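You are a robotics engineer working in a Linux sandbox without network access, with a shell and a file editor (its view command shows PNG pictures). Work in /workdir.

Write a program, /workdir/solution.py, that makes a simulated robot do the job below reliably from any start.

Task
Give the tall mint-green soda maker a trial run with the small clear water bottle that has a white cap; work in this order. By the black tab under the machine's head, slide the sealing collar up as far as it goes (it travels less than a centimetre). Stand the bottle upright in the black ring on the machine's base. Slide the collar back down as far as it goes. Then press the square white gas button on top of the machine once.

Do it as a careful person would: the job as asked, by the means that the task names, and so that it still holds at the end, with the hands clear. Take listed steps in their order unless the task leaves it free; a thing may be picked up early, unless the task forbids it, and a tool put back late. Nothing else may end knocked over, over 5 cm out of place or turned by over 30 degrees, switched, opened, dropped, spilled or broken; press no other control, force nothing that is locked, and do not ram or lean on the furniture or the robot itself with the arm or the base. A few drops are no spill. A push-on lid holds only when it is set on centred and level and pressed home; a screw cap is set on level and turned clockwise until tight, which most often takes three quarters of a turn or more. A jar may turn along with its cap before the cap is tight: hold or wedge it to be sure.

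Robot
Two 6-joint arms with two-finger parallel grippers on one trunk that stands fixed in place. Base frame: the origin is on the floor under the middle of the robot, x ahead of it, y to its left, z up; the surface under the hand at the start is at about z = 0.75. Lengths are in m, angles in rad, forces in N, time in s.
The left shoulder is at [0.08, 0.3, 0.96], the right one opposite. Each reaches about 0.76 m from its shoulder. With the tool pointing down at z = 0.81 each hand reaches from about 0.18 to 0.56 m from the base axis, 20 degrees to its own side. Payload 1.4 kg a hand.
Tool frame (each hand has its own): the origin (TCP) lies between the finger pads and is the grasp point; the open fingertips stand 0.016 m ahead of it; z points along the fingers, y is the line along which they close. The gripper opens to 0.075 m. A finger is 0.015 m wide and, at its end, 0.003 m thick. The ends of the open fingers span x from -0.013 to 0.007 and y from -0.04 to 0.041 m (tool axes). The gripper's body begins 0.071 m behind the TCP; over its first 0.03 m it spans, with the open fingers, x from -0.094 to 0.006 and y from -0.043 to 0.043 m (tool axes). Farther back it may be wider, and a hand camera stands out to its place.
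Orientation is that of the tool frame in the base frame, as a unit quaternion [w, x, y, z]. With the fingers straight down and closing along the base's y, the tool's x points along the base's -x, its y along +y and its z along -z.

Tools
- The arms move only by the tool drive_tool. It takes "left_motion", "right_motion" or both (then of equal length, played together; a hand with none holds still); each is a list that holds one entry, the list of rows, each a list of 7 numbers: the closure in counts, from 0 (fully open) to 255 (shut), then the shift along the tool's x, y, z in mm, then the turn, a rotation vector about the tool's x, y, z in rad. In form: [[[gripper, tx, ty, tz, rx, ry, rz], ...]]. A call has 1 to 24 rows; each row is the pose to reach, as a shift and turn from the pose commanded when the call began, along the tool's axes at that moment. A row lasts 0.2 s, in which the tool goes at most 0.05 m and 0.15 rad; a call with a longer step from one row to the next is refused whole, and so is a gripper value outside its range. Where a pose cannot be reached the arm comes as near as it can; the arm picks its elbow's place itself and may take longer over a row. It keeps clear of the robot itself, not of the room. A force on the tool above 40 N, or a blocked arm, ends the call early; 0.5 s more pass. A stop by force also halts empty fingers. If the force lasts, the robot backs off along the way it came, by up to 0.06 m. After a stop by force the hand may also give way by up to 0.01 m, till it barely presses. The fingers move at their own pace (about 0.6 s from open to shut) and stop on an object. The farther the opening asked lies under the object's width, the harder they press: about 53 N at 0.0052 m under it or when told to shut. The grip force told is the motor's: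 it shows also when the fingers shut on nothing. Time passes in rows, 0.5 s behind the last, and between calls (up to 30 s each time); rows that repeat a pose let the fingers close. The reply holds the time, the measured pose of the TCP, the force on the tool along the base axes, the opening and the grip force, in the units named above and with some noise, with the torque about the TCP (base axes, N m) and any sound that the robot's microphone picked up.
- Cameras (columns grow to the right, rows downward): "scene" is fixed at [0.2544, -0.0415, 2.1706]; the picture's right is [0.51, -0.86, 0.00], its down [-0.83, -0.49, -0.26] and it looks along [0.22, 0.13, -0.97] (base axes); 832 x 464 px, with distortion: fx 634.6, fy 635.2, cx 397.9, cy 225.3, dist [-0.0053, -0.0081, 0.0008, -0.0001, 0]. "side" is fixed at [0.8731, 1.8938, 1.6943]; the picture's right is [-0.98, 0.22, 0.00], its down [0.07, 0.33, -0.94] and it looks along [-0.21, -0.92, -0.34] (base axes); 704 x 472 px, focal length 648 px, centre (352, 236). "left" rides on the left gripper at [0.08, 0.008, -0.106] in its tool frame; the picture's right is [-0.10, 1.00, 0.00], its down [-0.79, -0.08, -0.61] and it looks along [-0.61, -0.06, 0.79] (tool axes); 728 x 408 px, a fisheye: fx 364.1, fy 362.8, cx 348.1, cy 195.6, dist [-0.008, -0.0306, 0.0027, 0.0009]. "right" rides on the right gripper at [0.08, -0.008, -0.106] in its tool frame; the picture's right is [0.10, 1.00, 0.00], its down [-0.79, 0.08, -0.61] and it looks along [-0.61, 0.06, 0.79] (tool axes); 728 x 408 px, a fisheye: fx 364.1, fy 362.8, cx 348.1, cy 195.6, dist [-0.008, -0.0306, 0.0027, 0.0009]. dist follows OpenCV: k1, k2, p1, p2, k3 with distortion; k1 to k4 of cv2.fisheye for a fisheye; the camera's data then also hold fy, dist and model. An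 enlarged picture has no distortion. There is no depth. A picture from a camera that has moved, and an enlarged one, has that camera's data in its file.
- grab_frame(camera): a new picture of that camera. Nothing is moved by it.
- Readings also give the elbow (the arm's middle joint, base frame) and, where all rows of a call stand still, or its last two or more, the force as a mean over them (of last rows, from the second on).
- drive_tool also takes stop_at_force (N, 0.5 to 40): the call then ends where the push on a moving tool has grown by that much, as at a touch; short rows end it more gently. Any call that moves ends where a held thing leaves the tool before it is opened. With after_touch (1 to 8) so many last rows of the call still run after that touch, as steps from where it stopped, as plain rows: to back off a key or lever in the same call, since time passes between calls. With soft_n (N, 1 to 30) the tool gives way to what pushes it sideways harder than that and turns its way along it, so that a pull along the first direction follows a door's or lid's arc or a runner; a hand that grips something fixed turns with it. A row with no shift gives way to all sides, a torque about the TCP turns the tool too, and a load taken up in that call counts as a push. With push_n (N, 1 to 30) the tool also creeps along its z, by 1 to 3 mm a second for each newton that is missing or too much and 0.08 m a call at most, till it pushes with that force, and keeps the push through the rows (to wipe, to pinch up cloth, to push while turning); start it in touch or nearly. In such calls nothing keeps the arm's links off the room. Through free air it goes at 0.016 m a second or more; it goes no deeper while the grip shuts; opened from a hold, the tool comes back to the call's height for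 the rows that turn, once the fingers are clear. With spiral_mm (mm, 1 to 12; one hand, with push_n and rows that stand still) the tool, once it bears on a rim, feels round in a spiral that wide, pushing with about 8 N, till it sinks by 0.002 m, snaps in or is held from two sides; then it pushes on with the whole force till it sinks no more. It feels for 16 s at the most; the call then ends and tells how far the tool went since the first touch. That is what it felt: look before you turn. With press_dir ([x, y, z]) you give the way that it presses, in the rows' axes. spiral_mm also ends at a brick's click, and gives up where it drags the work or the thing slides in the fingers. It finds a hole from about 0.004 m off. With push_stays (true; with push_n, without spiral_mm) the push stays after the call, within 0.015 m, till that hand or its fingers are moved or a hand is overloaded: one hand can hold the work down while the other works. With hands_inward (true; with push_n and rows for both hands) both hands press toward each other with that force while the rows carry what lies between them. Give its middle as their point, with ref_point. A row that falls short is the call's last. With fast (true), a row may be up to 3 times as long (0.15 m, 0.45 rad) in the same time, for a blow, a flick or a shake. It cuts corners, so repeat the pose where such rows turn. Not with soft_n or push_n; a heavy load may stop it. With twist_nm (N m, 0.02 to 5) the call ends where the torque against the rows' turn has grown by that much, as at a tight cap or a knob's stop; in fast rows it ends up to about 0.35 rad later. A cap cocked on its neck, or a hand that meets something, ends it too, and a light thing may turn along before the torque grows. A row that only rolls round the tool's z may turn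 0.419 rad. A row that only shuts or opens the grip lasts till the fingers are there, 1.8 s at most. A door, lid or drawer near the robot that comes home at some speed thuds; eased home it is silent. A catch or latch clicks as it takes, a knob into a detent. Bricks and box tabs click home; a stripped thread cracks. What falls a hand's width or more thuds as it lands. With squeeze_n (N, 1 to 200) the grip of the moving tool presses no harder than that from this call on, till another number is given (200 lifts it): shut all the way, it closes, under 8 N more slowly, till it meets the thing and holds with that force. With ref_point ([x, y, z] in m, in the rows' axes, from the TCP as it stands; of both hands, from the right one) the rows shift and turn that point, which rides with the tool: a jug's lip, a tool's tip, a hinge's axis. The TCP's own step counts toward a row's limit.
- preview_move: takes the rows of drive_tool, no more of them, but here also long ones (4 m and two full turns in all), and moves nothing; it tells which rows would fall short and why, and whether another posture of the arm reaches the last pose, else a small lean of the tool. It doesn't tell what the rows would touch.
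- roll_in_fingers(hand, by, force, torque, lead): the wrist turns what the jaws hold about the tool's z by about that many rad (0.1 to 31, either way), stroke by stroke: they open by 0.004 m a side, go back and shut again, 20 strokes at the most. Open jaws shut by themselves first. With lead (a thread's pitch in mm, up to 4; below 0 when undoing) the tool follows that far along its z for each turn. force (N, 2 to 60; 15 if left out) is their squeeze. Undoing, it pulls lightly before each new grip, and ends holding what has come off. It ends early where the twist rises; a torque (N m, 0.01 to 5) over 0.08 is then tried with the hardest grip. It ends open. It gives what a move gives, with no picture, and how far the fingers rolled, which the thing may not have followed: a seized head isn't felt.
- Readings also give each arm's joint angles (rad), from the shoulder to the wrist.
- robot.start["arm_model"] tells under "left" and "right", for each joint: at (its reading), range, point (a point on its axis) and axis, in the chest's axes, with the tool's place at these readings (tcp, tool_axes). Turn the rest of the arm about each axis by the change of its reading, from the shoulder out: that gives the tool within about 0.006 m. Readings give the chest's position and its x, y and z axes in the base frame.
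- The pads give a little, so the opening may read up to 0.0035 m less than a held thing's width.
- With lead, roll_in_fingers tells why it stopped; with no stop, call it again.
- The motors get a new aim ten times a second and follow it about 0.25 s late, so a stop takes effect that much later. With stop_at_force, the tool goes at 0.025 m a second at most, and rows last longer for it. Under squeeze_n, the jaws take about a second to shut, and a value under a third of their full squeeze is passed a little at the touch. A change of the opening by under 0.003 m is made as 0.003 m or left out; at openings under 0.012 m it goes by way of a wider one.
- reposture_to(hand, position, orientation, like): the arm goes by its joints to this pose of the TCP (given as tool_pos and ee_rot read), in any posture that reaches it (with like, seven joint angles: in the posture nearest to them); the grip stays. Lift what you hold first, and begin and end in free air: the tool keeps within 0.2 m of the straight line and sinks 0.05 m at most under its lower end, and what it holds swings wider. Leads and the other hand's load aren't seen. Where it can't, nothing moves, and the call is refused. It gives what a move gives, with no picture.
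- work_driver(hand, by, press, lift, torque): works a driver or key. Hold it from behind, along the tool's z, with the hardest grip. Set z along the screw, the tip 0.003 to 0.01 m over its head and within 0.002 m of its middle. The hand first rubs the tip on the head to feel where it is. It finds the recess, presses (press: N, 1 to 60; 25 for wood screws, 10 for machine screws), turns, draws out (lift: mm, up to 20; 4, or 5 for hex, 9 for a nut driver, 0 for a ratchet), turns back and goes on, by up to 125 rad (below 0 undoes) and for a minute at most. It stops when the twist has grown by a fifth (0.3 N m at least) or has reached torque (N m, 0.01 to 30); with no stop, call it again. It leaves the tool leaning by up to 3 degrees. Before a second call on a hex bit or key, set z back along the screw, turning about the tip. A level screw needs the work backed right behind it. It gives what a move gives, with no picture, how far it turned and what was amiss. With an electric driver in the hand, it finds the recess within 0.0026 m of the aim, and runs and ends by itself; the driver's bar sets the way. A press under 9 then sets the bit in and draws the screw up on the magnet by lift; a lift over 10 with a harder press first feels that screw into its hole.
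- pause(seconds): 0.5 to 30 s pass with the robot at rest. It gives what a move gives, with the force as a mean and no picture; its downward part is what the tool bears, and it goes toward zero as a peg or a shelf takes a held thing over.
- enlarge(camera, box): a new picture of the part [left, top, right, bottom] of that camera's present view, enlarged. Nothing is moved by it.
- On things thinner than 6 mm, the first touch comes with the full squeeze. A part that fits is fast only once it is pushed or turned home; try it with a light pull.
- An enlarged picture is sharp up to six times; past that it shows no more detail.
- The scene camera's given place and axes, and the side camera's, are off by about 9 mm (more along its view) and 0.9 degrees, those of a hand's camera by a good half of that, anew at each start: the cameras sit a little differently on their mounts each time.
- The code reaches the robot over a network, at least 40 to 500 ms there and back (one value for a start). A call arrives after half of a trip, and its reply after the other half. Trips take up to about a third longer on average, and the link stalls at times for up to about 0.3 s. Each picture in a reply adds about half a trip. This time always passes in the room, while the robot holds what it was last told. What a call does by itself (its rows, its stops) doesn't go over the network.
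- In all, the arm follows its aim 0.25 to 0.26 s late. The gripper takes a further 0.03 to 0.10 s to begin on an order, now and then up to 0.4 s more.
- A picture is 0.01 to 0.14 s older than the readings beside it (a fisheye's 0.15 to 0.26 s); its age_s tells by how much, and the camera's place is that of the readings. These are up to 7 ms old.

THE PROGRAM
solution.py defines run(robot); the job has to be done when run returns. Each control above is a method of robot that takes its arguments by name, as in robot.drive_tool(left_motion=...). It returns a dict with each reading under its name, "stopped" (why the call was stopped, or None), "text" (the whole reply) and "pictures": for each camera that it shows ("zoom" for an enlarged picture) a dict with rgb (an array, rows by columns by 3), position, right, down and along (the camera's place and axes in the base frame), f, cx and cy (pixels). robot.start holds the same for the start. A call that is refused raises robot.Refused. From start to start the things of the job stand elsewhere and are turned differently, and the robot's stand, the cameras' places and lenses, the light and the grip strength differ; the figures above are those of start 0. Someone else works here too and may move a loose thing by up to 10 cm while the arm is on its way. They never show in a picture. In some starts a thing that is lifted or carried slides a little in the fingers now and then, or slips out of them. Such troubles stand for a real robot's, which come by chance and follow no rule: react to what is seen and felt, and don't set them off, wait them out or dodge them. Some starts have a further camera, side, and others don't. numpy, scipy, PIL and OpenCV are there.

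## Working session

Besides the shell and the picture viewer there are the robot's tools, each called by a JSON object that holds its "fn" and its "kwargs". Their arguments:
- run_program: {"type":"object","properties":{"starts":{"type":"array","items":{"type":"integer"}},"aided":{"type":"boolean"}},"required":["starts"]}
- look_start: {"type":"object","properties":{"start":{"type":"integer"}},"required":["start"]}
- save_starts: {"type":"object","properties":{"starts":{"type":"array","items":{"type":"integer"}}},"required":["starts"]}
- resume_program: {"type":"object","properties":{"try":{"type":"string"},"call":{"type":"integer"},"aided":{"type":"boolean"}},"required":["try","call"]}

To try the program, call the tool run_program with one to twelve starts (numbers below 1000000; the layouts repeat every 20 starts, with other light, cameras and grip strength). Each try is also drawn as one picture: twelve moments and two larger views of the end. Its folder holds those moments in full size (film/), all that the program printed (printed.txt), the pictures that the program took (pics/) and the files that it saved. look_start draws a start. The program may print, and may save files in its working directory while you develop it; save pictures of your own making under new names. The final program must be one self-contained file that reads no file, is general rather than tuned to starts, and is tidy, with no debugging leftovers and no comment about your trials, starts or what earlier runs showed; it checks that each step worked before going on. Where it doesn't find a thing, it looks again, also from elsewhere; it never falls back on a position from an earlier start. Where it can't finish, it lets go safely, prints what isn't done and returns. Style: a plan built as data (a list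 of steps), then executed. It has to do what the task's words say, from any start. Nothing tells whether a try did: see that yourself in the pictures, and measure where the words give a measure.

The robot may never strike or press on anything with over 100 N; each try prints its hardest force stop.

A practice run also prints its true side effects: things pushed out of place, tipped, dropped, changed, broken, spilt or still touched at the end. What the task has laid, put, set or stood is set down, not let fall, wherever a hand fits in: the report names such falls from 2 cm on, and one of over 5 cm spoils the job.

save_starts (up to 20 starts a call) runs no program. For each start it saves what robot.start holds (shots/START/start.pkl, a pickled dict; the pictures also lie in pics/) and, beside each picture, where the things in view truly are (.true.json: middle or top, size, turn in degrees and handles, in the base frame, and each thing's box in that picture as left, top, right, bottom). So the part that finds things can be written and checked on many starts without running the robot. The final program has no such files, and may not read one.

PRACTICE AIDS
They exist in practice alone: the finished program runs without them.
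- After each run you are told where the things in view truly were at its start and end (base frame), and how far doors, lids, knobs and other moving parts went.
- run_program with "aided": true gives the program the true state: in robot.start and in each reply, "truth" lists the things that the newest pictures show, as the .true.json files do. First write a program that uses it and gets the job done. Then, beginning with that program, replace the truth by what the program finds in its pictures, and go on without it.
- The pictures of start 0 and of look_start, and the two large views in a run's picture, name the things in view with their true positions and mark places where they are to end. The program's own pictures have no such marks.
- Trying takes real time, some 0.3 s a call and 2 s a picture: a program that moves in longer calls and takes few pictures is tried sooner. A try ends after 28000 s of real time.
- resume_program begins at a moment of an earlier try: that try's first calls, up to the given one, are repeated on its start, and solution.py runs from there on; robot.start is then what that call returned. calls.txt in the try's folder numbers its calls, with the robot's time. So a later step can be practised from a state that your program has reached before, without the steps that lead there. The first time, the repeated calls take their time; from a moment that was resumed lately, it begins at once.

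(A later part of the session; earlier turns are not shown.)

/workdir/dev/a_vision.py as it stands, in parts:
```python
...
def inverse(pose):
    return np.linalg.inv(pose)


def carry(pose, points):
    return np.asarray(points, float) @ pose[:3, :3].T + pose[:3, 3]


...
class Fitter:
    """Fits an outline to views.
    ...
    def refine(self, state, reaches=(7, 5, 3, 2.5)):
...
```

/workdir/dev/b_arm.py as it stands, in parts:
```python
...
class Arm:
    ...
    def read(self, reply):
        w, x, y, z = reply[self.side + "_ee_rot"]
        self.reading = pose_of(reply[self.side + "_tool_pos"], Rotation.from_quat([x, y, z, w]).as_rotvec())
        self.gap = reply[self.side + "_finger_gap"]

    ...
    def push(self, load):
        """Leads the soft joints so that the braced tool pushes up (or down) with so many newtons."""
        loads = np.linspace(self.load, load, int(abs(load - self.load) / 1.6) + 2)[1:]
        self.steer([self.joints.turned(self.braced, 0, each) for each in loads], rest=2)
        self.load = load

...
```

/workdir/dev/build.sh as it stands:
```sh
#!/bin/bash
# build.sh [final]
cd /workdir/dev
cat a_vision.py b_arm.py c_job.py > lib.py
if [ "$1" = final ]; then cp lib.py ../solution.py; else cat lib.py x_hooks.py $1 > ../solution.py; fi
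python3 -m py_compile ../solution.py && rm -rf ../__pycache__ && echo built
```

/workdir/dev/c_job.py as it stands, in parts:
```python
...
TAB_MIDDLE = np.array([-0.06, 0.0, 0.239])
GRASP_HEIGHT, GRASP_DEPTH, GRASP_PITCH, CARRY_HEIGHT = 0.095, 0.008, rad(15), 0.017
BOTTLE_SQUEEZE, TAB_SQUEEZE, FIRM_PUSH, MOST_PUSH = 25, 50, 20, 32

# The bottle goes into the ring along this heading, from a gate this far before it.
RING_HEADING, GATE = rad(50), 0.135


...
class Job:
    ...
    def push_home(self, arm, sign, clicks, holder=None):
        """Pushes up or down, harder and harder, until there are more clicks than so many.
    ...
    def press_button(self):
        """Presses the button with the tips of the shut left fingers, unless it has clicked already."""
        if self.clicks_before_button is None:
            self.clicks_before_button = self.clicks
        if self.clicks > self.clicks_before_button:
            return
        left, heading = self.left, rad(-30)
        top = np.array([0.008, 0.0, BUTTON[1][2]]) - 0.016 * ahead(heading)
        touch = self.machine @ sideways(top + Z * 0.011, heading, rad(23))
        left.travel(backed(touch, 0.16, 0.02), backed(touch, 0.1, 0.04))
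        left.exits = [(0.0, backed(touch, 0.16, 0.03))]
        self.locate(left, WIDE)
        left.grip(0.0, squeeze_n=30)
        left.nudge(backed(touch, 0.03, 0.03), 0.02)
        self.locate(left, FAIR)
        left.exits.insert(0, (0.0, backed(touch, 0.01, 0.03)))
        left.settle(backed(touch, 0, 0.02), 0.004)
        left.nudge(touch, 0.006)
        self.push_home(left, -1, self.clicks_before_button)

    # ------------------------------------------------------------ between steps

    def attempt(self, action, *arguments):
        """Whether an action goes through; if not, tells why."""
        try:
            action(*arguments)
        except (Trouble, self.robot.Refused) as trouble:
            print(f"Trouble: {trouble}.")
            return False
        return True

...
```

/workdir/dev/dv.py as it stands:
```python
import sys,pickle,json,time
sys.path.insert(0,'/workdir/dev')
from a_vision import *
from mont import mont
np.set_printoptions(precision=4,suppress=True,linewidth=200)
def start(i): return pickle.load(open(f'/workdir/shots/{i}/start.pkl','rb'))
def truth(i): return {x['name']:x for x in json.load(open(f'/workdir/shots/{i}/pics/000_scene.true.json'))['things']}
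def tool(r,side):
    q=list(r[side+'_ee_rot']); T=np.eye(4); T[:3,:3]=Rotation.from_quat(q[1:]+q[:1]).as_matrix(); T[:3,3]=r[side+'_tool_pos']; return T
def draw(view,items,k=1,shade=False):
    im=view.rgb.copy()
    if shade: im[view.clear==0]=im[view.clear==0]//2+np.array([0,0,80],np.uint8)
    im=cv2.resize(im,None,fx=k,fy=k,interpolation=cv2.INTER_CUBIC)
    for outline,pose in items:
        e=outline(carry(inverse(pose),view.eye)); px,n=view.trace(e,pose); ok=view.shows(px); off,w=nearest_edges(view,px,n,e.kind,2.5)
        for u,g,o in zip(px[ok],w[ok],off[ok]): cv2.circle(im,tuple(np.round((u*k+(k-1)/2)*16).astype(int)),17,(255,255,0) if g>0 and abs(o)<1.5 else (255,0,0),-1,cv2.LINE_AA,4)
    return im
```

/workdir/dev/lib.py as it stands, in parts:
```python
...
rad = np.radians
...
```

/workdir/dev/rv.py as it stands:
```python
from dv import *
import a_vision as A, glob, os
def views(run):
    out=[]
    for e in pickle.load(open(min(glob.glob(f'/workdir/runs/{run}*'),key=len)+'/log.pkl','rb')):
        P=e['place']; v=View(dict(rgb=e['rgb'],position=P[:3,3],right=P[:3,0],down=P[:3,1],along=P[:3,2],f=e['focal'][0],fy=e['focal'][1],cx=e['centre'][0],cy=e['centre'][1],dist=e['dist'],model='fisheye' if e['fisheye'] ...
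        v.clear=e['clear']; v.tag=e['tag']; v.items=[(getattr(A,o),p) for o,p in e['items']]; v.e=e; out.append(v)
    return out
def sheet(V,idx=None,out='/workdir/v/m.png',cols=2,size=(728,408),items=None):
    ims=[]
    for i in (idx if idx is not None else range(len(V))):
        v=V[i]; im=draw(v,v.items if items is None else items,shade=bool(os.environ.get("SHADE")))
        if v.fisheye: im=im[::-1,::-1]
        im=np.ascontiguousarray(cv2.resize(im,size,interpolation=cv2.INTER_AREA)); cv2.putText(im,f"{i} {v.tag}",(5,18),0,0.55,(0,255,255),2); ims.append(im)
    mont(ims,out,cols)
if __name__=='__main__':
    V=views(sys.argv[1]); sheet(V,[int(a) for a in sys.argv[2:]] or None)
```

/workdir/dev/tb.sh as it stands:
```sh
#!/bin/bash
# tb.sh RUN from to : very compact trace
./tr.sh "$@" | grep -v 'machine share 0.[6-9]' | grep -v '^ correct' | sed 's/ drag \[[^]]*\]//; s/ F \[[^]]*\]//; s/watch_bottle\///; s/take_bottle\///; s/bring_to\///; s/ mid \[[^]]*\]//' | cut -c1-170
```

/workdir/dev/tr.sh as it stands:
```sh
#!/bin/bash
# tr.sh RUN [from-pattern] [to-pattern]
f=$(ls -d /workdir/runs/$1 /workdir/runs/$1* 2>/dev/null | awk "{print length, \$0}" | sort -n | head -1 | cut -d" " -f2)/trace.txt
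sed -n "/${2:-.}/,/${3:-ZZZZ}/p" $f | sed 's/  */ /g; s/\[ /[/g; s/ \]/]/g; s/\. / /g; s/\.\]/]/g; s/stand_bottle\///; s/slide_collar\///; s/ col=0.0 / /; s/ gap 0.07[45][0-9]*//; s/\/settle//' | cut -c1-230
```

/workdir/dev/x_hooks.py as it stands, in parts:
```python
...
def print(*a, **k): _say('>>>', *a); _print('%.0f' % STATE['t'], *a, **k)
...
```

{"fn": "run_program", "kwargs": {"starts": [12,14,15,16,17,18,19,20], "aided": true}}

```text
start 12: the program ran to its end; ended at 247 s after 247 calls; force stops 0; side effects: none; picture: runs/016_start12/film.png
truly, at the start (base frame, m): soda maker sealing collar middle [0.536, 0.08, 1.002], slid to 0.0075 (shut 0.0, open 0.008); spring water bottle middle [0.656, -0.094, 0.85], turned 104.0 degrees; soda maker stand top [0.55, 0.08, 0.764], turned -90.0 degrees; soda maker gas button middle [0.56, 0.08, 1.088], slid to -0.0 (shut 0.0, open 0.004); red napkin middle [0.4, -0.4, 0.752], its own corners [[0.476, -0.477, 0.751], [0.477, -0.47, 0.752], [0.471, -0.472, 0.753], [0.47, -0.473, 0.754]], 26% lying open; red napkin middle [0.399, 0.501, 0.75], its own corners [[0.555, 0.343, 0.751], [0.557, 0.644, 0.755], [0.253, 0.653, 0.751], [0.251, 0.351, 0.751]], 100% lying open; chewable vitamin tablet middle [0.67, 0.322, 0.757], turned 90.0 degrees; chewable vitamin tablet middle [0.67, 0.35, 0.757], turned 90.0 degrees; little tablet dish middle [0.67, 0.35, 0.756], turned 90.0 degrees; chewable vitamin tablet middle [0.67, 0.378, 0.757], turned 90.0 degrees; soda maker middle [0.6, 0.08, 0.922], turned -90.0 degrees; sunday pill box lid middle [0.663, 0.486, 0.778], turned to -0.0 degrees (shut 0.0, open 110.0); saturday pill box lid middle [0.663, 0.524, 0.778], turned to -0.0 degrees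 (shut 0.0, open 110.0); friday pill box lid middle [0.663, 0.562, 0.778], turned to -0.0 degrees (shut 0.0, open 110.0); thursday pill box lid middle [0.663, 0.6, 0.778], turned to -0.0 degrees (shut 0.0, open 110.0); weekly pill box middle [0.67, 0.6, 0.763], turned -90.0 degrees
truly, at the end (base frame, m): soda maker sealing collar middle [0.536, 0.08, 1.002], slid to 0.0075 (shut 0.0, open 0.008); spring water bottle middle [0.548, 0.085, 0.864], turned 144.0 degrees; soda maker stand top [0.55, 0.08, 0.764], turned -90.0 degrees; soda maker gas button middle [0.56, 0.08, 1.089], slid to -0.0 (shut 0.0, open 0.004); red napkin middle [0.4, -0.4, 0.752], its own corners [[0.476, -0.477, 0.751], [0.477, -0.47, 0.752], [0.471, -0.472, 0.753], [0.47, -0.473, 0.754]], 26% lying open; red napkin middle [0.399, 0.501, 0.75], its own corners [[0.555, 0.343, 0.751], [0.557, 0.644, 0.755], [0.253, 0.653, 0.751], [0.251, 0.351, 0.751]], 100% lying open; soda maker middle [0.6, 0.08, 0.922], turned -90.0 degrees; chewable vitamin tablet middle [0.67, 0.322, 0.757], turned 90.0 degrees; chewable vitamin tablet middle [0.67, 0.35, 0.757], turned 90.0 degrees; little tablet dish middle [0.67, 0.35, 0.756], turned 90.0 degrees; chewable vitamin tablet middle [0.67, 0.378, 0.757], turned 90.0 degrees
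truly, parts that move: soda maker sealing collar slides from 0 (shut) to 8 (open) mm: 7.5 at the start, -0 to 7.5 on the way, 7.5 at the end; soda maker gas button slides from 0 (shut) to 4 (open) mm: -0 at the start, -0 to 4 on the way, -0 at the end; sunday pill box lid turns from 0 (shut) to 110 (open) degrees: -0 at the start, -0 to -0 on the way, -0 at the end; saturday pill box lid turns from 0 (shut) to 110 (open) degrees: -0 at the start, -0 to -0 on the way, -0 at the end; friday pill box lid turns from 0 (shut) to 110 (open) degrees: -0 at the start, -0 to -0 on the way, -0 at the end; thursday pill box lid turns from 0 (shut) to 110 (open) degrees: -0 at the start, -0 to -0 on the way, -0 at the end; radio volume knob turns from 0 (shut) to 270 (open) degrees: 0 at the start, 0 to 0 on the way, 0 at the end; radio tuning knob turns from 0 (shut) to 270 (open) degrees: 0 at the start, 0 to 0 on the way, 0 at the end
7 Done: find the soda maker
97 Done: slide the collar up
168 Done: stand the bottle in the ring
215 Done: slide the collar down
247 Done: press the gas button

start 14: the program ran to its end; ended at 265 s after 232 calls; force stops 0; side effects: none; picture: runs/016_start14/film.png
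truly, at the start (base frame, m): soda maker sealing collar middle [0.536, 0.13, 1.002], slid to 0.0075 (shut 0.0, open 0.008); spring water bottle middle [0.692, -0.069, 0.85], turned -60.0 degrees; soda maker stand top [0.55, 0.13, 0.764], turned -90.0 degrees; soda maker gas button middle [0.56, 0.13, 1.088], slid to -0.0 (shut 0.0, open 0.004); red napkin middle [0.4, -0.35, 0.752], its own corners [[0.476, -0.427, 0.751], [0.477, -0.42, 0.752], [0.471, -0.422, 0.753], [0.47, -0.423, 0.754]], 26% lying open; red napkin middle [0.399, 0.551, 0.75], its own corners [[0.555, 0.393, 0.751], [0.557, 0.694, 0.755], [0.253, 0.703, 0.751], [0.251, 0.401, 0.751]], 100% lying open; soda maker middle [0.6, 0.13, 0.922], turned -90.0 degrees; chewable vitamin tablet middle [0.67, 0.372, 0.757], turned 90.0 degrees; chewable vitamin tablet middle [0.67, 0.4, 0.757], turned 90.0 degrees; little tablet dish middle [0.67, 0.4, 0.756], turned 90.0 degrees; chewable vitamin tablet middle [0.67, 0.428, 0.757], turned 90.0 degrees; sunday pill box lid middle [0.663, 0.536, 0.778], turned to -0.0 degrees (shut 0.0, open 110.0); saturday pill box lid middle [0.663, 0.574, 0.778], turned to -0.0 degrees (shut 0.0, open 110.0); friday pill box lid middle [0.663, 0.612, 0.778], turned to -0.0 degrees (shut 0.0, open 110.0)
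truly, at the end (base frame, m): soda maker sealing collar middle [0.536, 0.13, 1.002], slid to 0.0075 (shut 0.0, open 0.008); spring water bottle middle [0.549, 0.132, 0.864], turned -20.0 degrees; soda maker stand top [0.55, 0.13, 0.764], turned -90.0 degrees; soda maker gas button middle [0.56, 0.13, 1.089], slid to -0.0 (shut 0.0, open 0.004); red napkin middle [0.4, -0.35, 0.752], its own corners [[0.476, -0.427, 0.751], [0.477, -0.42, 0.752], [0.471, -0.422, 0.753], [0.47, -0.423, 0.754]], 26% lying open; soda maker middle [0.6, 0.13, 0.922], turned -90.0 degrees; red napkin middle [0.399, 0.551, 0.75], its own corners [[0.555, 0.393, 0.751], [0.557, 0.694, 0.755], [0.253, 0.703, 0.751], [0.251, 0.401, 0.751]], 100% lying open; chewable vitamin tablet middle [0.67, 0.372, 0.757], turned 90.0 degrees
truly, parts that move: soda maker sealing collar slides from 0 (shut) to 8 (open) mm: 7.5 at the start, -0 to 7.5 on the way, 7.5 at the end; soda maker gas button slides from 0 (shut) to 4 (open) mm: -0 at the start, -0 to 4 on the way, -0 at the end; sunday pill box lid turns from 0 (shut) to 110 (open) degrees: -0 at the start, -0 to -0 on the way, -0 at the end; saturday pill box lid turns from 0 (shut) to 110 (open) degrees: -0 at the start, -0 to -0 on the way, -0 at the end; friday pill box lid turns from 0 (shut) to 110 (open) degrees: -0 at the start, -0 to -0 on the way, -0 at the end; radio volume knob turns from 0 (shut) to 270 (open) degrees: 0 at the start, 0 to 0 on the way, 0 at the end; thursday pill box lid turns from 0 (shut) to 110 (open) degrees: -0 at the start, -0 to -0 on the way, -0 at the end; radio tuning knob turns from 0 (shut) to 270 (open) degrees: 0 at the start, 0 to 0 on the way, 0 at the end
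8 Done: find the soda maker
104 Done: slide the collar up
178 Done: stand the bottle in the ring
232 Done: slide the collar down
265 Done: press the gas button

start 15: the program ran to its end; ended at 223 s after 230 calls; force stops 0; side effects: none; picture: runs/016_start15/film.png
truly, at the start (base frame, m): soda maker sealing collar middle [0.586, 0.08, 1.002], slid to 0.0075 (shut 0.0, open 0.008); spring water bottle middle [0.691, -0.129, 0.85], turned 89.0 degrees; soda maker stand top [0.6, 0.08, 0.764], turned -90.0 degrees; soda maker gas button middle [0.61, 0.08, 1.088], slid to -0.0 (shut 0.0, open 0.004); red napkin middle [0.45, -0.4, 0.752], its own corners [[0.526, -0.477, 0.751], [0.527, -0.47, 0.752], [0.521, -0.472, 0.753], [0.52, -0.473, 0.754]], 26% lying open; red napkin middle [0.449, 0.501, 0.75], its own corners [[0.605, 0.343, 0.751], [0.607, 0.644, 0.755], [0.303, 0.653, 0.751], [0.301, 0.351, 0.751]], 100% lying open; chewable vitamin tablet middle [0.72, 0.322, 0.757], turned 90.0 degrees; chewable vitamin tablet middle [0.72, 0.35, 0.757], turned 90.0 degrees; little tablet dish middle [0.72, 0.35, 0.756], turned 90.0 degrees; chewable vitamin tablet middle [0.72, 0.378, 0.757], turned 90.0 degrees; soda maker middle [0.65, 0.08, 0.922], turned -90.0 degrees; sunday pill box lid middle [0.713, 0.486, 0.778], turned to -0.0 degrees (shut 0.0, open 110.0); saturday pill box lid middle [0.713, 0.524, 0.778], turned to -0.0 degrees (shut 0.0, open 110.0); friday pill box lid middle [0.713, 0.562, 0.778], turned to -0.0 degrees (shut 0.0, open 110.0); thursday pill box lid middle [0.713, 0.6, 0.778], turned to -0.0 degrees (shut 0.0, open 110.0)
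truly, at the end (base frame, m): soda maker sealing collar middle [0.586, 0.08, 1.002], slid to 0.0075 (shut 0.0, open 0.008); spring water bottle middle [0.599, 0.083, 0.864], turned 133.0 degrees; soda maker stand top [0.6, 0.08, 0.764], turned -90.0 degrees; soda maker gas button middle [0.61, 0.08, 1.089], slid to -0.0 (shut 0.0, open 0.004); red napkin middle [0.45, -0.4, 0.752], its own corners [[0.526, -0.477, 0.751], [0.527, -0.47, 0.752], [0.521, -0.472, 0.753], [0.52, -0.473, 0.754]], 26% lying open; red napkin middle [0.449, 0.501, 0.75], its own corners [[0.605, 0.343, 0.751], [0.607, 0.644, 0.755], [0.303, 0.653, 0.751], [0.301, 0.351, 0.751]], 100% lying open; soda maker middle [0.65, 0.08, 0.922], turned -90.0 degrees
truly, parts that move: soda maker sealing collar slides from 0 (shut) to 8 (open) mm: 7.5 at the start, -0 to 7.5 on the way, 7.5 at the end; soda maker gas button slides from 0 (shut) to 4 (open) mm: -0 at the start, -0 to 4 on the way, -0 at the end; sunday pill box lid turns from 0 (shut) to 110 (open) degrees: -0 at the start, -0 to -0 on the way, -0 at the end; saturday pill box lid turns from 0 (shut) to 110 (open) degrees: -0 at the start, -0 to -0 on the way, -0 at the end; friday pill box lid turns from 0 (shut) to 110 (open) degrees: -0 at the start, -0 to -0 on the way, -0 at the end; thursday pill box lid turns from 0 (shut) to 110 (open) degrees: -0 at the start, -0 to -0 on the way, -0 at the end; radio volume knob turns from 0 (shut) to 270 (open) degrees: 0 at the start, 0 to 0 on the way, 0 at the end; radio tuning knob turns from 0 (shut) to 270 (open) degrees: 0 at the start, 0 to 0 on the way, 0 at the end
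7 Done: find the soda maker
84 Done: slide the collar up
152 Done: stand the bottle in the ring
192 Done: slide the collar down
222 Done: press the gas button

start 16: the program ran to its end; ended at 219 s after 225 calls; force stops 0; side effects: none; picture: runs/016_start16/film.png
truly, at the start (base frame, m): soda maker sealing collar middle [0.586, 0.08, 1.002], slid to 0.0075 (shut 0.0, open 0.008); spring water bottle middle [0.497, -0.111, 0.85], turned -66.0 degrees; soda maker stand top [0.6, 0.08, 0.764], turned -90.0 degrees; soda maker gas button middle [0.61, 0.08, 1.088], slid to -0.0 (shut 0.0, open 0.004); red napkin middle [0.45, -0.4, 0.752], its own corners [[0.526, -0.477, 0.751], [0.527, -0.47, 0.752], [0.521, -0.472, 0.753], [0.52, -0.473, 0.754]], 26% lying open; red napkin middle [0.449, 0.501, 0.75], its own corners [[0.605, 0.343, 0.751], [0.607, 0.644, 0.755], [0.303, 0.653, 0.751], [0.301, 0.351, 0.751]], 100% lying open; chewable vitamin tablet middle [0.72, 0.322, 0.757], turned 90.0 degrees; chewable vitamin tablet middle [0.72, 0.35, 0.757], turned 90.0 degrees; little tablet dish middle [0.72, 0.35, 0.756], turned 90.0 degrees; chewable vitamin tablet middle [0.72, 0.378, 0.757], turned 90.0 degrees; soda maker middle [0.65, 0.08, 0.922], turned -90.0 degrees; sunday pill box lid middle [0.713, 0.486, 0.778], turned to -0.0 degrees (shut 0.0, open 110.0); saturday pill box lid middle [0.713, 0.524, 0.778], turned to -0.0 degrees (shut 0.0, open 110.0); friday pill box lid middle [0.713, 0.562, 0.778], turned to -0.0 degrees (shut 0.0, open 110.0); thursday pill box lid middle [0.713, 0.6, 0.778], turned to -0.0 degrees (shut 0.0, open 110.0)
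truly, at the end (base frame, m): soda maker sealing collar middle [0.586, 0.08, 1.002], slid to 0.0075 (shut 0.0, open 0.008); spring water bottle middle [0.599, 0.083, 0.864], turned -30.0 degrees; soda maker stand top [0.6, 0.08, 0.764], turned -90.0 degrees; soda maker gas button middle [0.61, 0.08, 1.089], slid to -0.0 (shut 0.0, open 0.004); red napkin middle [0.45, -0.4, 0.752], its own corners [[0.526, -0.477, 0.751], [0.527, -0.47, 0.752], [0.521, -0.472, 0.753], [0.52, -0.473, 0.754]], 26% lying open; red napkin middle [0.449, 0.501, 0.75], its own corners [[0.605, 0.343, 0.751], [0.607, 0.644, 0.755], [0.303, 0.653, 0.751], [0.301, 0.351, 0.751]], 100% lying open; soda maker middle [0.65, 0.08, 0.922], turned -90.0 degrees
truly, parts that move: soda maker sealing collar slides from 0 (shut) to 8 (open) mm: 7.5 at the start, -0 to 7.5 on the way, 7.5 at the end; soda maker gas button slides from 0 (shut) to 4 (open) mm: -0 at the start, -0 to 3.8 on the way, -0 at the end; sunday pill box lid turns from 0 (shut) to 110 (open) degrees: -0 at the start, -0 to -0 on the way, -0 at the end; saturday pill box lid turns from 0 (shut) to 110 (open) degrees: -0 at the start, -0 to -0 on the way, -0 at the end; friday pill box lid turns from 0 (shut) to 110 (open) degrees: -0 at the start, -0 to -0 on the way, -0 at the end; thursday pill box lid turns from 0 (shut) to 110 (open) degrees: -0 at the start, -0 to -0 on the way, -0 at the end; radio volume knob turns from 0 (shut) to 270 (open) degrees: 0 at the start, 0 to 0 on the way, 0 at the end; radio tuning knob turns from 0 (shut) to 270 (open) degrees: 0 at the start, 0 to 0 on the way, 0 at the end
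7 Done: find the soda maker
82 Done: slide the collar up
146 Done: stand the bottle in the ring
190 Done: slide the collar down
219 Done: press the gas button

start 17: the program ran to its end; ended at 303 s after 230 calls; force stops 0; side effects: none; picture: runs/016_start17/film.png
truly, at the start (base frame, m): soda maker sealing collar middle [0.636, 0.13, 1.002], slid to 0.0075 (shut 0.0, open 0.008); spring water bottle middle [0.709, -0.084, 0.85], turned -24.0 degrees; soda maker stand top [0.65, 0.13, 0.764], turned -90.0 degrees; soda maker gas button middle [0.66, 0.13, 1.088], slid to -0.0 (shut 0.0, open 0.004); red napkin middle [0.5, -0.35, 0.752], its own corners [[0.576, -0.427, 0.751], [0.577, -0.42, 0.752], [0.571, -0.422, 0.753], [0.57, -0.423, 0.754]], 26% lying open; red napkin middle [0.499, 0.551, 0.75], its own corners [[0.655, 0.393, 0.751], [0.657, 0.694, 0.755], [0.353, 0.703, 0.751], [0.351, 0.401, 0.751]], 100% lying open; soda maker middle [0.7, 0.13, 0.922], turned -90.0 degrees; chewable vitamin tablet middle [0.77, 0.372, 0.757], turned 90.0 degrees; chewable vitamin tablet middle [0.77, 0.4, 0.757], turned 90.0 degrees; little tablet dish middle [0.77, 0.4, 0.756], turned 90.0 degrees; chewable vitamin tablet middle [0.77, 0.428, 0.757], turned 90.0 degrees; sunday pill box lid middle [0.763, 0.536, 0.778], turned to -0.0 degrees (shut 0.0, open 110.0)
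truly, at the end (base frame, m): soda maker sealing collar middle [0.636, 0.131, 1.002], slid to 0.0075 (shut 0.0, open 0.008); spring water bottle middle [0.648, 0.134, 0.864], turned 14.0 degrees; soda maker stand top [0.65, 0.131, 0.764], turned -90.0 degrees; soda maker gas button middle [0.66, 0.131, 1.089], slid to -0.0 (shut 0.0, open 0.004); red napkin middle [0.5, -0.35, 0.752], its own corners [[0.576, -0.427, 0.751], [0.577, -0.42, 0.752], [0.571, -0.422, 0.753], [0.57, -0.423, 0.754]], 26% lying open; red napkin middle [0.499, 0.551, 0.75], its own corners [[0.655, 0.393, 0.751], [0.657, 0.694, 0.755], [0.353, 0.703, 0.751], [0.351, 0.401, 0.751]], 100% lying open; soda maker middle [0.7, 0.131, 0.922], turned -90.0 degrees
truly, parts that move: soda maker sealing collar slides from 0 (shut) to 8 (open) mm: 7.5 at the start, -0 to 7.5 on the way, 7.5 at the end; soda maker gas button slides from 0 (shut) to 4 (open) mm: -0 at the start, -0 to 4 on the way, -0 at the end; sunday pill box lid turns from 0 (shut) to 110 (open) degrees: -0 at the start, -0 to -0 on the way, -0 at the end; saturday pill box lid turns from 0 (shut) to 110 (open) degrees: -0 at the start, -0 to -0 on the way, -0 at the end; friday pill box lid turns from 0 (shut) to 110 (open) degrees: -0 at the start, -0 to -0 on the way, -0 at the end; radio volume knob turns from 0 (shut) to 270 (open) degrees: 0 at the start, 0 to 0 on the way, 0 at the end; radio tuning knob turns from 0 (shut) to 270 (open) degrees: 0 at the start, 0 to 0 on the way, 0 at the end; thursday pill box lid turns from 0 (shut) to 110 (open) degrees: -0 at the start, -0 to -0 on the way, -0 at the end
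9 Done: find the soda maker
117 Done: slide the collar up
206 Done: stand the bottle in the ring
265 Done: slide the collar down
303 Done: press the gas button

start 18: the program ran to its end; ended at 228 s after 223 calls; force stops 0; side effects: none; picture: runs/016_start18/film.png
truly, at the start (base frame, m): soda maker sealing collar middle [0.536, 0.03, 1.002], slid to 0.0075 (shut 0.0, open 0.008); spring water bottle middle [0.576, -0.211, 0.85], turned -49.0 degrees; soda maker stand top [0.55, 0.03, 0.764], turned -90.0 degrees; soda maker gas button middle [0.56, 0.03, 1.088], slid to -0.0 (shut 0.0, open 0.004); red napkin middle [0.4, -0.45, 0.752], its own corners [[0.476, -0.527, 0.751], [0.477, -0.52, 0.752], [0.471, -0.522, 0.753], [0.47, -0.523, 0.754]], 26% lying open; red napkin middle [0.399, 0.451, 0.75], its own corners [[0.555, 0.293, 0.751], [0.557, 0.594, 0.755], [0.253, 0.603, 0.751], [0.251, 0.301, 0.751]], 100% lying open; chewable vitamin tablet middle [0.67, 0.3, 0.757], turned 90.0 degrees; chewable vitamin tablet middle [0.67, 0.328, 0.757], turned 90.0 degrees; chewable vitamin tablet middle [0.67, 0.272, 0.757], turned 90.0 degrees; little tablet dish middle [0.67, 0.3, 0.756], turned 90.0 degrees; sunday pill box lid middle [0.663, 0.436, 0.778], turned to -0.0 degrees (shut 0.0, open 110.0); saturday pill box lid middle [0.663, 0.474, 0.778], turned to -0.0 degrees (shut 0.0, open 110.0); soda maker middle [0.6, 0.03, 0.922], turned -90.0 degrees; friday pill box lid middle [0.663, 0.512, 0.778], turned to -0.0 degrees (shut 0.0, open 110.0); thursday pill box lid middle [0.663, 0.55, 0.778], turned to -0.0 degrees (shut 0.0, open 110.0); weekly pill box middle [0.67, 0.55, 0.763], turned -90.0 degrees
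truly, at the end (base frame, m): soda maker sealing collar middle [0.536, 0.03, 1.002], slid to 0.0075 (shut 0.0, open 0.008); spring water bottle middle [0.551, 0.032, 0.864], turned 1.0 degrees; soda maker stand top [0.55, 0.03, 0.764], turned -90.0 degrees; soda maker gas button middle [0.56, 0.03, 1.089], slid to -0.0 (shut 0.0, open 0.004); red napkin middle [0.399, 0.451, 0.75], its own corners [[0.555, 0.293, 0.751], [0.557, 0.594, 0.755], [0.253, 0.603, 0.751], [0.251, 0.301, 0.751]], 100% lying open; red napkin middle [0.4, -0.45, 0.752], its own corners [[0.476, -0.527, 0.751], [0.477, -0.52, 0.752], [0.471, -0.522, 0.753], [0.47, -0.523, 0.754]], 26% lying open; soda maker middle [0.6, 0.03, 0.922], turned -90.0 degrees; chewable vitamin tablet middle [0.67, 0.3, 0.757], turned 90.0 degrees; chewable vitamin tablet middle [0.67, 0.272, 0.757], turned 90.0 degrees; chewable vitamin tablet middle [0.67, 0.328, 0.757], turned 90.0 degrees; little tablet dish middle [0.67, 0.3, 0.756], turned 90.0 degrees; sunday pill box lid middle [0.663, 0.436, 0.778], turned to -0.0 degrees (shut 0.0, open 110.0); saturday pill box lid middle [0.663, 0.474, 0.778], turned to -0.0 degrees (shut 0.0, open 110.0)
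truly, parts that move: soda maker sealing collar slides from 0 (shut) to 8 (open) mm: 7.5 at the start, -0 to 7.5 on the way, 7.5 at the end; soda maker gas button slides from 0 (shut) to 4 (open) mm: -0 at the start, -0 to 4 on the way, -0 at the end; sunday pill box lid turns from 0 (shut) to 110 (open) degrees: -0 at the start, -0 to -0 on the way, -0 at the end; saturday pill box lid turns from 0 (shut) to 110 (open) degrees: -0 at the start, -0 to -0 on the way, -0 at the end; friday pill box lid turns from 0 (shut) to 110 (open) degrees: -0 at the start, -0 to -0 on the way, -0 at the end; thursday pill box lid turns from 0 (shut) to 110 (open) degrees: -0 at the start, -0 to -0 on the way, -0 at the end; radio volume knob turns from 0 (shut) to 270 (open) degrees: 0 at the start, 0 to 0 on the way, 0 at the end; radio tuning knob turns from 0 (shut) to 270 (open) degrees: 0 at the start, 0 to 0 on the way, 0 at the end
7 Done: find the soda maker
86 Done: slide the collar up
151 Done: stand the bottle in the ring
198 Done: slide the collar down
228 Done: press the gas button

start 19: the program ran to its end; ended at 240 s after 257 calls; force stops 0; side effects: none; picture: runs/016_start19/film.png
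truly, at the start (base frame, m): soda maker sealing collar middle [0.586, 0.08, 1.002], slid to 0.0075 (shut 0.0, open 0.008); spring water bottle middle [0.746, -0.097, 0.85], turned -150.0 degrees; soda maker stand top [0.6, 0.08, 0.764], turned -90.0 degrees; soda maker gas button middle [0.61, 0.08, 1.088], slid to -0.0 (shut 0.0, open 0.004); red napkin middle [0.45, -0.4, 0.752], its own corners [[0.526, -0.477, 0.751], [0.527, -0.47, 0.752], [0.521, -0.472, 0.753], [0.52, -0.473, 0.754]], 26% lying open; red napkin middle [0.449, 0.501, 0.75], its own corners [[0.605, 0.343, 0.751], [0.607, 0.644, 0.755], [0.303, 0.653, 0.751], [0.301, 0.351, 0.751]], 100% lying open; chewable vitamin tablet middle [0.72, 0.322, 0.757], turned 90.0 degrees; chewable vitamin tablet middle [0.72, 0.35, 0.757], turned 90.0 degrees; little tablet dish middle [0.72, 0.35, 0.756], turned 90.0 degrees; chewable vitamin tablet middle [0.72, 0.378, 0.757], turned 90.0 degrees; soda maker middle [0.65, 0.08, 0.922], turned -90.0 degrees; sunday pill box lid middle [0.713, 0.486, 0.778], turned to -0.0 degrees (shut 0.0, open 110.0); saturday pill box lid middle [0.713, 0.524, 0.778], turned to -0.0 degrees (shut 0.0, open 110.0); friday pill box lid middle [0.713, 0.562, 0.778], turned to -0.0 degrees (shut 0.0, open 110.0); thursday pill box lid middle [0.713, 0.6, 0.778], turned to -0.0 degrees (shut 0.0, open 110.0)
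truly, at the end (base frame, m): soda maker sealing collar middle [0.586, 0.08, 1.002], slid to 0.0075 (shut 0.0, open 0.008); spring water bottle middle [0.599, 0.083, 0.864], turned -107.0 degrees; soda maker stand top [0.6, 0.08, 0.764], turned -90.0 degrees; soda maker gas button middle [0.61, 0.08, 1.089], slid to -0.0 (shut 0.0, open 0.004); red napkin middle [0.45, -0.4, 0.752], its own corners [[0.526, -0.477, 0.751], [0.527, -0.47, 0.752], [0.521, -0.472, 0.753], [0.52, -0.473, 0.754]], 26% lying open; red napkin middle [0.449, 0.501, 0.75], its own corners [[0.605, 0.343, 0.751], [0.607, 0.644, 0.755], [0.303, 0.653, 0.751], [0.301, 0.351, 0.751]], 100% lying open; soda maker middle [0.65, 0.08, 0.922], turned -90.0 degrees
truly, parts that move: soda maker sealing collar slides from 0 (shut) to 8 (open) mm: 7.5 at the start, -0 to 7.5 on the way, 7.5 at the end; soda maker gas button slides from 0 (shut) to 4 (open) mm: -0 at the start, -0 to 4 on the way, -0 at the end; sunday pill box lid turns from 0 (shut) to 110 (open) degrees: -0 at the start, -0 to -0 on the way, -0 at the end; saturday pill box lid turns from 0 (shut) to 110 (open) degrees: -0 at the start, -0 to -0 on the way, -0 at the end; friday pill box lid turns from 0 (shut) to 110 (open) degrees: -0 at the start, -0 to -0 on the way, -0 at the end; thursday pill box lid turns from 0 (shut) to 110 (open) degrees: -0 at the start, -0 to -0 on the way, -0 at the end; radio volume knob turns from 0 (shut) to 270 (open) degrees: 0 at the start, 0 to 0 on the way, 0 at the end; radio tuning knob turns from 0 (shut) to 270 (open) degrees: 0 at the start, 0 to 0 on the way, 0 at the end
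7 Done: find the soda maker
74 Done: slide the collar up
101 Trouble: the right arm was stopped on its way (stopped in row 5 (right hand): the held thing left the tool; the commanded pose is now the measured one).
174 Done: stand the bottle in the ring
211 Done: slide the collar down
240 Done: press the gas button

start 20: the program ran to its end; ended at 271 s after 241 calls; force stops 0; side effects: none; picture: runs/016_start20/film.png
truly, at the start (base frame, m): soda maker sealing collar middle [0.586, 0.13, 1.002], slid to 0.0075 (shut 0.0, open 0.008); spring water bottle middle [0.606, -0.01, 0.85], turned -125.0 degrees; soda maker stand top [0.6, 0.13, 0.764], turned -90.0 degrees; soda maker gas button middle [0.61, 0.13, 1.088], slid to -0.0 (shut 0.0, open 0.004); red napkin middle [0.45, -0.35, 0.752], its own corners [[0.526, -0.427, 0.751], [0.527, -0.42, 0.752], [0.521, -0.422, 0.753], [0.52, -0.423, 0.754]], 26% lying open; red napkin middle [0.449, 0.551, 0.75], its own corners [[0.605, 0.393, 0.751], [0.607, 0.694, 0.755], [0.303, 0.703, 0.751], [0.301, 0.401, 0.751]], 100% lying open; soda maker middle [0.65, 0.13, 0.922], turned -90.0 degrees; chewable vitamin tablet middle [0.72, 0.372, 0.757], turned 90.0 degrees; chewable vitamin tablet middle [0.72, 0.4, 0.757], turned 90.0 degrees; little tablet dish middle [0.72, 0.4, 0.756], turned 90.0 degrees; chewable vitamin tablet middle [0.72, 0.428, 0.757], turned 90.0 degrees; sunday pill box lid middle [0.713, 0.536, 0.778], turned to -0.0 degrees (shut 0.0, open 110.0); saturday pill box lid middle [0.713, 0.574, 0.778], turned to -0.0 degrees (shut 0.0, open 110.0)
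truly, at the end (base frame, m): soda maker sealing collar middle [0.586, 0.13, 1.002], slid to 0.0075 (shut 0.0, open 0.008); spring water bottle middle [0.599, 0.135, 0.864], turned -94.0 degrees; soda maker stand top [0.6, 0.13, 0.764], turned -90.0 degrees; soda maker gas button middle [0.61, 0.13, 1.089], slid to -0.0 (shut 0.0, open 0.004); red napkin middle [0.45, -0.35, 0.752], its own corners [[0.526, -0.427, 0.751], [0.527, -0.42, 0.752], [0.521, -0.422, 0.753], [0.52, -0.423, 0.754]], 26% lying open; soda maker middle [0.65, 0.13, 0.922], turned -90.0 degrees; red napkin middle [0.449, 0.551, 0.75], its own corners [[0.605, 0.393, 0.751], [0.607, 0.694, 0.755], [0.303, 0.703, 0.751], [0.301, 0.401, 0.751]], 100% lying open
truly, parts that move: soda maker sealing collar slides from 0 (shut) to 8 (open) mm: 7.5 at the start, -0 to 7.5 on the way, 7.5 at the end; soda maker gas button slides from 0 (shut) to 4 (open) mm: -0 at the start, -0 to 4 on the way, -0 at the end; sunday pill box lid turns from 0 (shut) to 110 (open) degrees: -0 at the start, -0 to -0 on the way, -0 at the end; saturday pill box lid turns from 0 (shut) to 110 (open) degrees: -0 at the start, -0 to -0 on the way, -0 at the end; friday pill box lid turns from 0 (shut) to 110 (open) degrees: -0 at the start, -0 to -0 on the way, -0 at the end; thursday pill box lid turns from 0 (shut) to 110 (open) degrees: -0 at the start, -0 to -0 on the way, -0 at the end; radio volume knob turns from 0 (shut) to 270 (open) degrees: 0 at the start, 0 to 0 on the way, 0 at the end; radio tuning knob turns from 0 (shut) to 270 (open) degrees: 0 at the start, 0 to 0 on the way, 0 at the end
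8 Done: find the soda maker
101 Done: slide the collar up
186 Done: stand the bottle in the ring
233 Done: slide the collar down
270 Done: press the gas button
```

```bash
cd /workdir/dev && for r in ../runs/01[456]_start*; do echo -n "$(basename $r) "; sed '/take_bottle grip/q' $r/trace.txt | grep -o 'B=\[[^]]*\]' | uniq | tr -s ' ' | tr '\n' ' '; echo; done; ./tb.sh 016_start19 "take_bottle grip" "found bottle" | head -30
```

```text
014_start10 B=[ 144. -167. -14.] B=[ 144. -166. -14.] 
014_start13 B=[ -21. -209. -14.] B=[ -21. -208. -14.] 
014_start5 B=[ -73. -288. -14.] 
014_start8 B=[ 52. -245. -14.] 
015_start1 B=[ -29. -175. -14.] 
015_start11 B=[ 22. -304. -14.] 
015_start4 B=[ -78. -148. -14.] 
015_start6 B=[-130. -172. -14.] 
015_start7 B=[ 3. -319. -14.] 
015_start9 B=[ -35. -171. -14.] 
016_start12 B=[ 106. -174. -14.] B=[ 106. -173. -14.] 
016_start14 B=[ 142. -199. -14.] B=[ 141. -198. -14.] 
016_start15 B=[ 91. -209. -14.] 
016_start16 B=[-103. -191. -14.] B=[-103. -189. -14.] 
016_start17 B=[ 59. -214. -14.] 
016_start18 B=[ 26. -241. -14.] 
016_start19 B=[ 146. -177. -14.] 
016_start20 B=[ 6. -140. -14.] B=[ 6. -139. -14.] 
#105 96 r take_bottle grip [151.6 -185.4 80.4] gap 0.0581 B=[146 -177 -14]/0
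#107 97 r lift push [152.3 -185 84.6] load 5.0 rise 4.3 gap 0.0581 B=[146 -177 -14]/0
 !! drive_tool ['stopped in row 5 (right hand): the held thing left the tool; the commanded pose is now the measured one']
#111 101 r lift nudge [164.1 -181.5 161.3] miss [12.6 3.8 50] 7.6 gap 0.0276 B=[140 -179 -14]/0
>>> Trouble: the right arm was stopped on its way (stopped in row 5 (right hand): the held thing left the tool; the commanded pose is now the measured one).
#113 103 r withdraw/let_go/leave grip [164.1 -181.5 161.3] B=[140 -179 -14]/0
#115 105 r withdraw/let_go/leave nudge [96.1 -201.3 156.1] miss [-0.8 -0.1 -5.2] 0.8 B=[140 -179 -14]/0
#117 107 r withdraw/let_go/leave nudge [50.3 -215 191.9] miss [1.3 0.2 0.6] 0.2 B=[140 -179 -14]/0
#119 110 r withdraw/let_go/leave travel [-266.3 -376 270.5] miss [1.7 0.1 -5.5] 0.8 B=[140 -179 -14]/0
#121 113 l withdraw/leave travel [-268.8 222.2 275.6] miss [2.8 -1.8 -0.4] 0.6 B=[140 -179 -14]/0
 view 14 scene machine share 0.57 hits 144 
 view 14 scene machine share 0.24 hits 42 
#124 116 r find_bottle travel [-263.6 -372.9 275.2] miss [-0.6 1.1 -0.8] 0.3 B=[140 -179 -14]/0
#127 118 r find_bottle/look_round travel [-266.1 -373.8 272.3] miss [-3.1 0.3 -3.7] 1.1 B=[140 -179 -14]/0
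 found bottle [141 -175.7 -14] B=[140 -179 -14]/0
#147 135 r take_bottle grip [141.2 -178.4 80.6] gap 0.0585 B=[140 -179 -14]/0
#149 137 r lift push [141.7 -178.5 84.5] load 5.0 rise 3.9 gap 0.0585 B=[140 -179 -14]/0
#151 138 r lift nudge [140.4 -178.8 105.1] miss [-0.8 -0.4 -6.5] 0.3 gap 0.0585 B=[139 -179 5]/1
#153 139 r lift nudge [140.7 -178.5 108.9] miss [-0.5 -0.1 -2.7] 0.3 gap 0.0585 B=[139 -179 9]/1
#157 146 r stand_bottle travel [-79.9 -99 103.8] miss [1.7 -1.9 -7.7] 1.2 gap 0.0585 B=[-79 -107 5]/2
#159 147 r bring_to nudge [-81 -96.3 112.1] miss [0.6 0.7 0.5] 0.3 gap 0.0585 B=[-80 -105 13]/1
 view 23 l locate bottle share 0.66 hits 87 foot [-81.1 -108.1 13.3] lean 1.2 B=[-80 -105 13]/1
#162 149 l turn_watch travel [-75 146.7 145.2] miss [-0.7 -0.8 -4.8] 0.9 B=[-80 -105 13]/1
#165 153 r bring_to nudge [0.8 8.5 116.4] miss [1.8 -1.5 0.5] 0.4 gap 0.0585 B=[3 -1 17]/1
 view 25 l locate bottle share 0.60 hits 80 foot [6.1 -0.4 16.2] lean 1.2 B=[3 -1 17]/1
#168 155 r bring_to nudge [-3 11.7 113.4] miss [0.7 1.5 -3.8] 0.3 gap 0.0585 B=[-1 3 12]/1
#170 156 r bring_to nudge [-3.6 9.7 115.5] miss [0.1 -0.5 -1.7] 0.2 gap 0.0585 B=[-3 3 15]/1
 view 26 l locate bottle share 0.62 hits 82 foot [-2.7 1.5 13.6] lean 0.3 B=[-3 3 15]/1
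#173 158 r lower nudge [-2.9 9.1 106.2] miss [-1.5 1.1 -1.7] 0.4 gap 0.0585 B=[-3 3 7]/1
#175 159 r lower nudge [-1.7 8.1 99.2] miss [-0.3 0.1 1.3] 0.5 gap 0.0585 B=[-1 2 -0]/1
```

```bash
cd /workdir/dev && for r in ../runs/01[56]_start*; do echo "$(basename $r) $(grep 'bottle share' $r/trace.txt | grep 'watch_bottle' | tail -3 | sed 's/.*share \([0-9.]*\).*foot \(\[[^]]*\]\) lean \([0-9.]*\).*B=/\2 \3 T/; s/  */ /g; s/\[ /[/g; s/ \]/]/g; s/\. / /g; s/\.\]/]/g' | tr '\n' '|')"; done
```

```text
015_start1 [-1.6 -2 13.7] 1.0 T[-3 0 14]/1|[-0.9 0.5 -0.9] 0.1 T[-3 2 -0]/0|[-1.2 0.6 -0.8] 0.3 T[-3 2 -0]/0|
015_start11 [-3 -0.4 13.9] 0.2 T[-4 2 15]/0|[-0.9 2.7 -0.8] 0.2 T[-1 4 -0]/0|[-1.3 2.8 -0.6] 0.4 T[-2 4 -0]/0|
015_start4 [1.3 2.4 12.3] 0.3 T[-1 4 13]/0|[-0.4 1.5 -0.9] 0.4 T[-1 3 -0]/0|[-0.7 1.3 -0.9] 0.1 T[-2 3 -0]/0|
015_start6 [1.8 1 13.6] 0.7 T[1 2 14]/1|[0.2 1.6 -0.6] 0.8 T[0 3 -0]/1|[-0.2 1.8 -1] 0.4 T[-2 3 -0]/0|
015_start7 [-1.9 0.1 16.1] 0.3 T[-3 3 17]/1|[-1 1.6 -0.8] 0.3 T[-2 3 -0]/0|[-0.9 1.5 -0.9] 0.2 T[-2 3 -0]/0|
015_start9 [-3.1 0 15.9] 0.6 T[-4 2 17]/1|[-2.3 2.7 -0.2] 0.7 T[-3 2 1]/1|[-2.4 3.7 -0.8] 0.2 T[-3 5 -0]/0|
016_start12 [1.4 -1 16.8] 0.4 T[-1 1 18]/1|[-0.9 3.8 -0.9] 0.3 T[-2 4 -0]/1|[-1.1 4.3 -1] 0.2 T[-2 5 -0]/0|
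016_start14 [2 3.4 14.8] 0.9 T[-1 2 15]/1|[0.2 0.3 -0.3] 0.3 T[-1 1 -0]/0|[-0.2 1.6 -0] 0.4 T[-1 2 -0]/0|
016_start15 [2.5 -2.3 17.1] 0.5 T[1 0 18]/0|[-0 2.1 -0.5] 0.6 T[-1 3 -0]/1|[0.1 2.6 -0.7] 0.2 T[-1 3 -0]/0|
016_start16 [-0.9 1.1 17.9] 0.5 T[-3 1 18]/1|[0 1.1 -0.2] 0.4 T[-1 1 -0]/1|[-0.8 1.6 -0.4] 0.9 T[-1 3 -0]/0|
016_start17 [-0.9 0.4 16.7] 0.4 T[-3 4 18]/0|[-0.1 2.6 -0.7] 0.1 T[-2 4 -0]/0|[-0.8 3 -0.8] 0.1 T[-2 4 -0]/0|
016_start18 [-1.8 1.7 15.4] 0.1 T[-3 2 16]/0|[2.5 1.3 -0.3] 0.7 T[0 1 -0]/1|[2.8 1.8 -0.4] 0.1 T[1 2 -0]/0|
016_start19 [-2.7 1.5 13.6] 0.3 T[-3 3 15]/1|[0.2 0.8 -1.2] 0.5 T[-1 2 -0]/1|[-0.2 1.8 -1.1] 0.3 T[-1 3 -0]/0|
016_start20 [-2.1 -1.7 16.4] 0.6 T[-3 1 17]/0|[0.1 3 -0.6] 0.4 T[-1 3 -0]/1|[-0.5 3.7 -0.7] 0.3 T[-1 5 -0]/0|
```

```bash
cd /workdir/dev && cat > obs5_t.py <<'E'
from rv import *
import a_vision as A, glob
from a_vision import *
data=[]
for run in sorted(glob.glob('/workdir/runs/01[56]_start*')):
    V=views(run.split('/')[-1])
    for i,v in enumerate(V):
        if 'watch_bottle' in v.tag and v.e['fits'] and v.e['fits'][-1]['outline']=='bottle_outline':
            f=v.e['fits'][-1]; v.place=f['place']; T=v.e['truth']
            b=np.array(T['spring water bottle']['centre'])-np.array(T['soda maker stand']['top'])
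            data.append((v,f,b))
print(len(data))
for R,W in ((.031,.0298),(.0304,.0298),(.0298,.0298),(.031,.0292),(.0304,.0292)):
    A.BOTTLE_RADIUS,A.WATER_RADIUS=R,W
    E=[];S=[]
    for v,f,b in data:
        F=Fitter([v],A.bottle_outline,f['pose'],carry(f['pose'],Z*.095),f['spread'][:3],f['spread'][3:]); q=F.refine(np.zeros(6))
        E.append(np.r_[carry(inverse(v.e['machine']),carry(q.pose,Z*.1))-b, np.hypot(*b[:2])>.05]); S.append(q.share)
    E=np.array(E); g=E[:,3]>0
    print(R,W,'ring',(E[~g,:3].mean(0)*1e3).round(1),(E[~g,:3].std(0)*1e3).round(1),'gate',(E[g,:3].mean(0)*1e3).round(1),'share %.3f'%np.mean(S))
E
python3 obs5_t.py
```

```text
66
0.031 0.0298 ring [ 1.3 -1.  -0.7] [0.7 0.8 0.3] gate [ 0.6 -3.8 -0.3] share 0.599
0.0304 0.0298 ring [ 1.2 -0.7 -0.6] [0.6 0.8 0.3] gate [ 0.5 -3.5 -0.3] share 0.601
0.0298 0.0298 ring [ 1.2 -0.5 -0.5] [0.6 0.8 0.3] gate [ 0.5 -3.3 -0.2] share 0.595
0.031 0.0292 ring [ 0.9 -0.2 -0.6] [0.7 0.9 0.4] gate [ 0.5 -2.8 -0.2] share 0.600
0.0304 0.0292 ring [ 0.8  0.1 -0.5] [0.6 0.9 0.3] gate [ 0.5 -2.6 -0.2] share 0.599
```

```bash
cd /workdir/dev && python3 - <<'E'
def rep(s,a,b):
    assert s.count(a)==1,(s.count(a),a)
    return s.replace(a,b)
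c=open('c_job.py').read()
c=rep(c,'''        self.push_home(left, -1, self.clicks_before_button)
''','''        self.push_home(left, -1, self.clicks_before_button)
        if 0 < -left.load < BUTTON_PUSH:
            left.push(-BUTTON_PUSH)
''')
c=rep(c,'''GRASP_HEIGHT, GRASP_DEPTH, GRASP_PITCH, CARRY_HEIGHT = 0.095, 0.008, rad(15), 0.017
BOTTLE_SQUEEZE, TAB_SQUEEZE, FIRM_PUSH, MOST_PUSH = 25, 50, 20, 32
''','''GRASP_HEIGHT, GRASP_DEPTH, GRASP_PITCH, CARRY_HEIGHT = 0.095, 0.008, rad(15), 0.017

# Forces, in newtons.
BOTTLE_SQUEEZE, TAB_SQUEEZE = 25, 50
BUTTON_PUSH, FIRM_PUSH, MOST_PUSH = 9, 20, 32
''')
c=rep(c,'except (Trouble, self.robot.Refused) as trouble','except (Trouble, self.robot.Refused, np.linalg.LinAlgError) as trouble')
open('c_job.py','w').write(c)
E
./build.sh
```

```text
built
```

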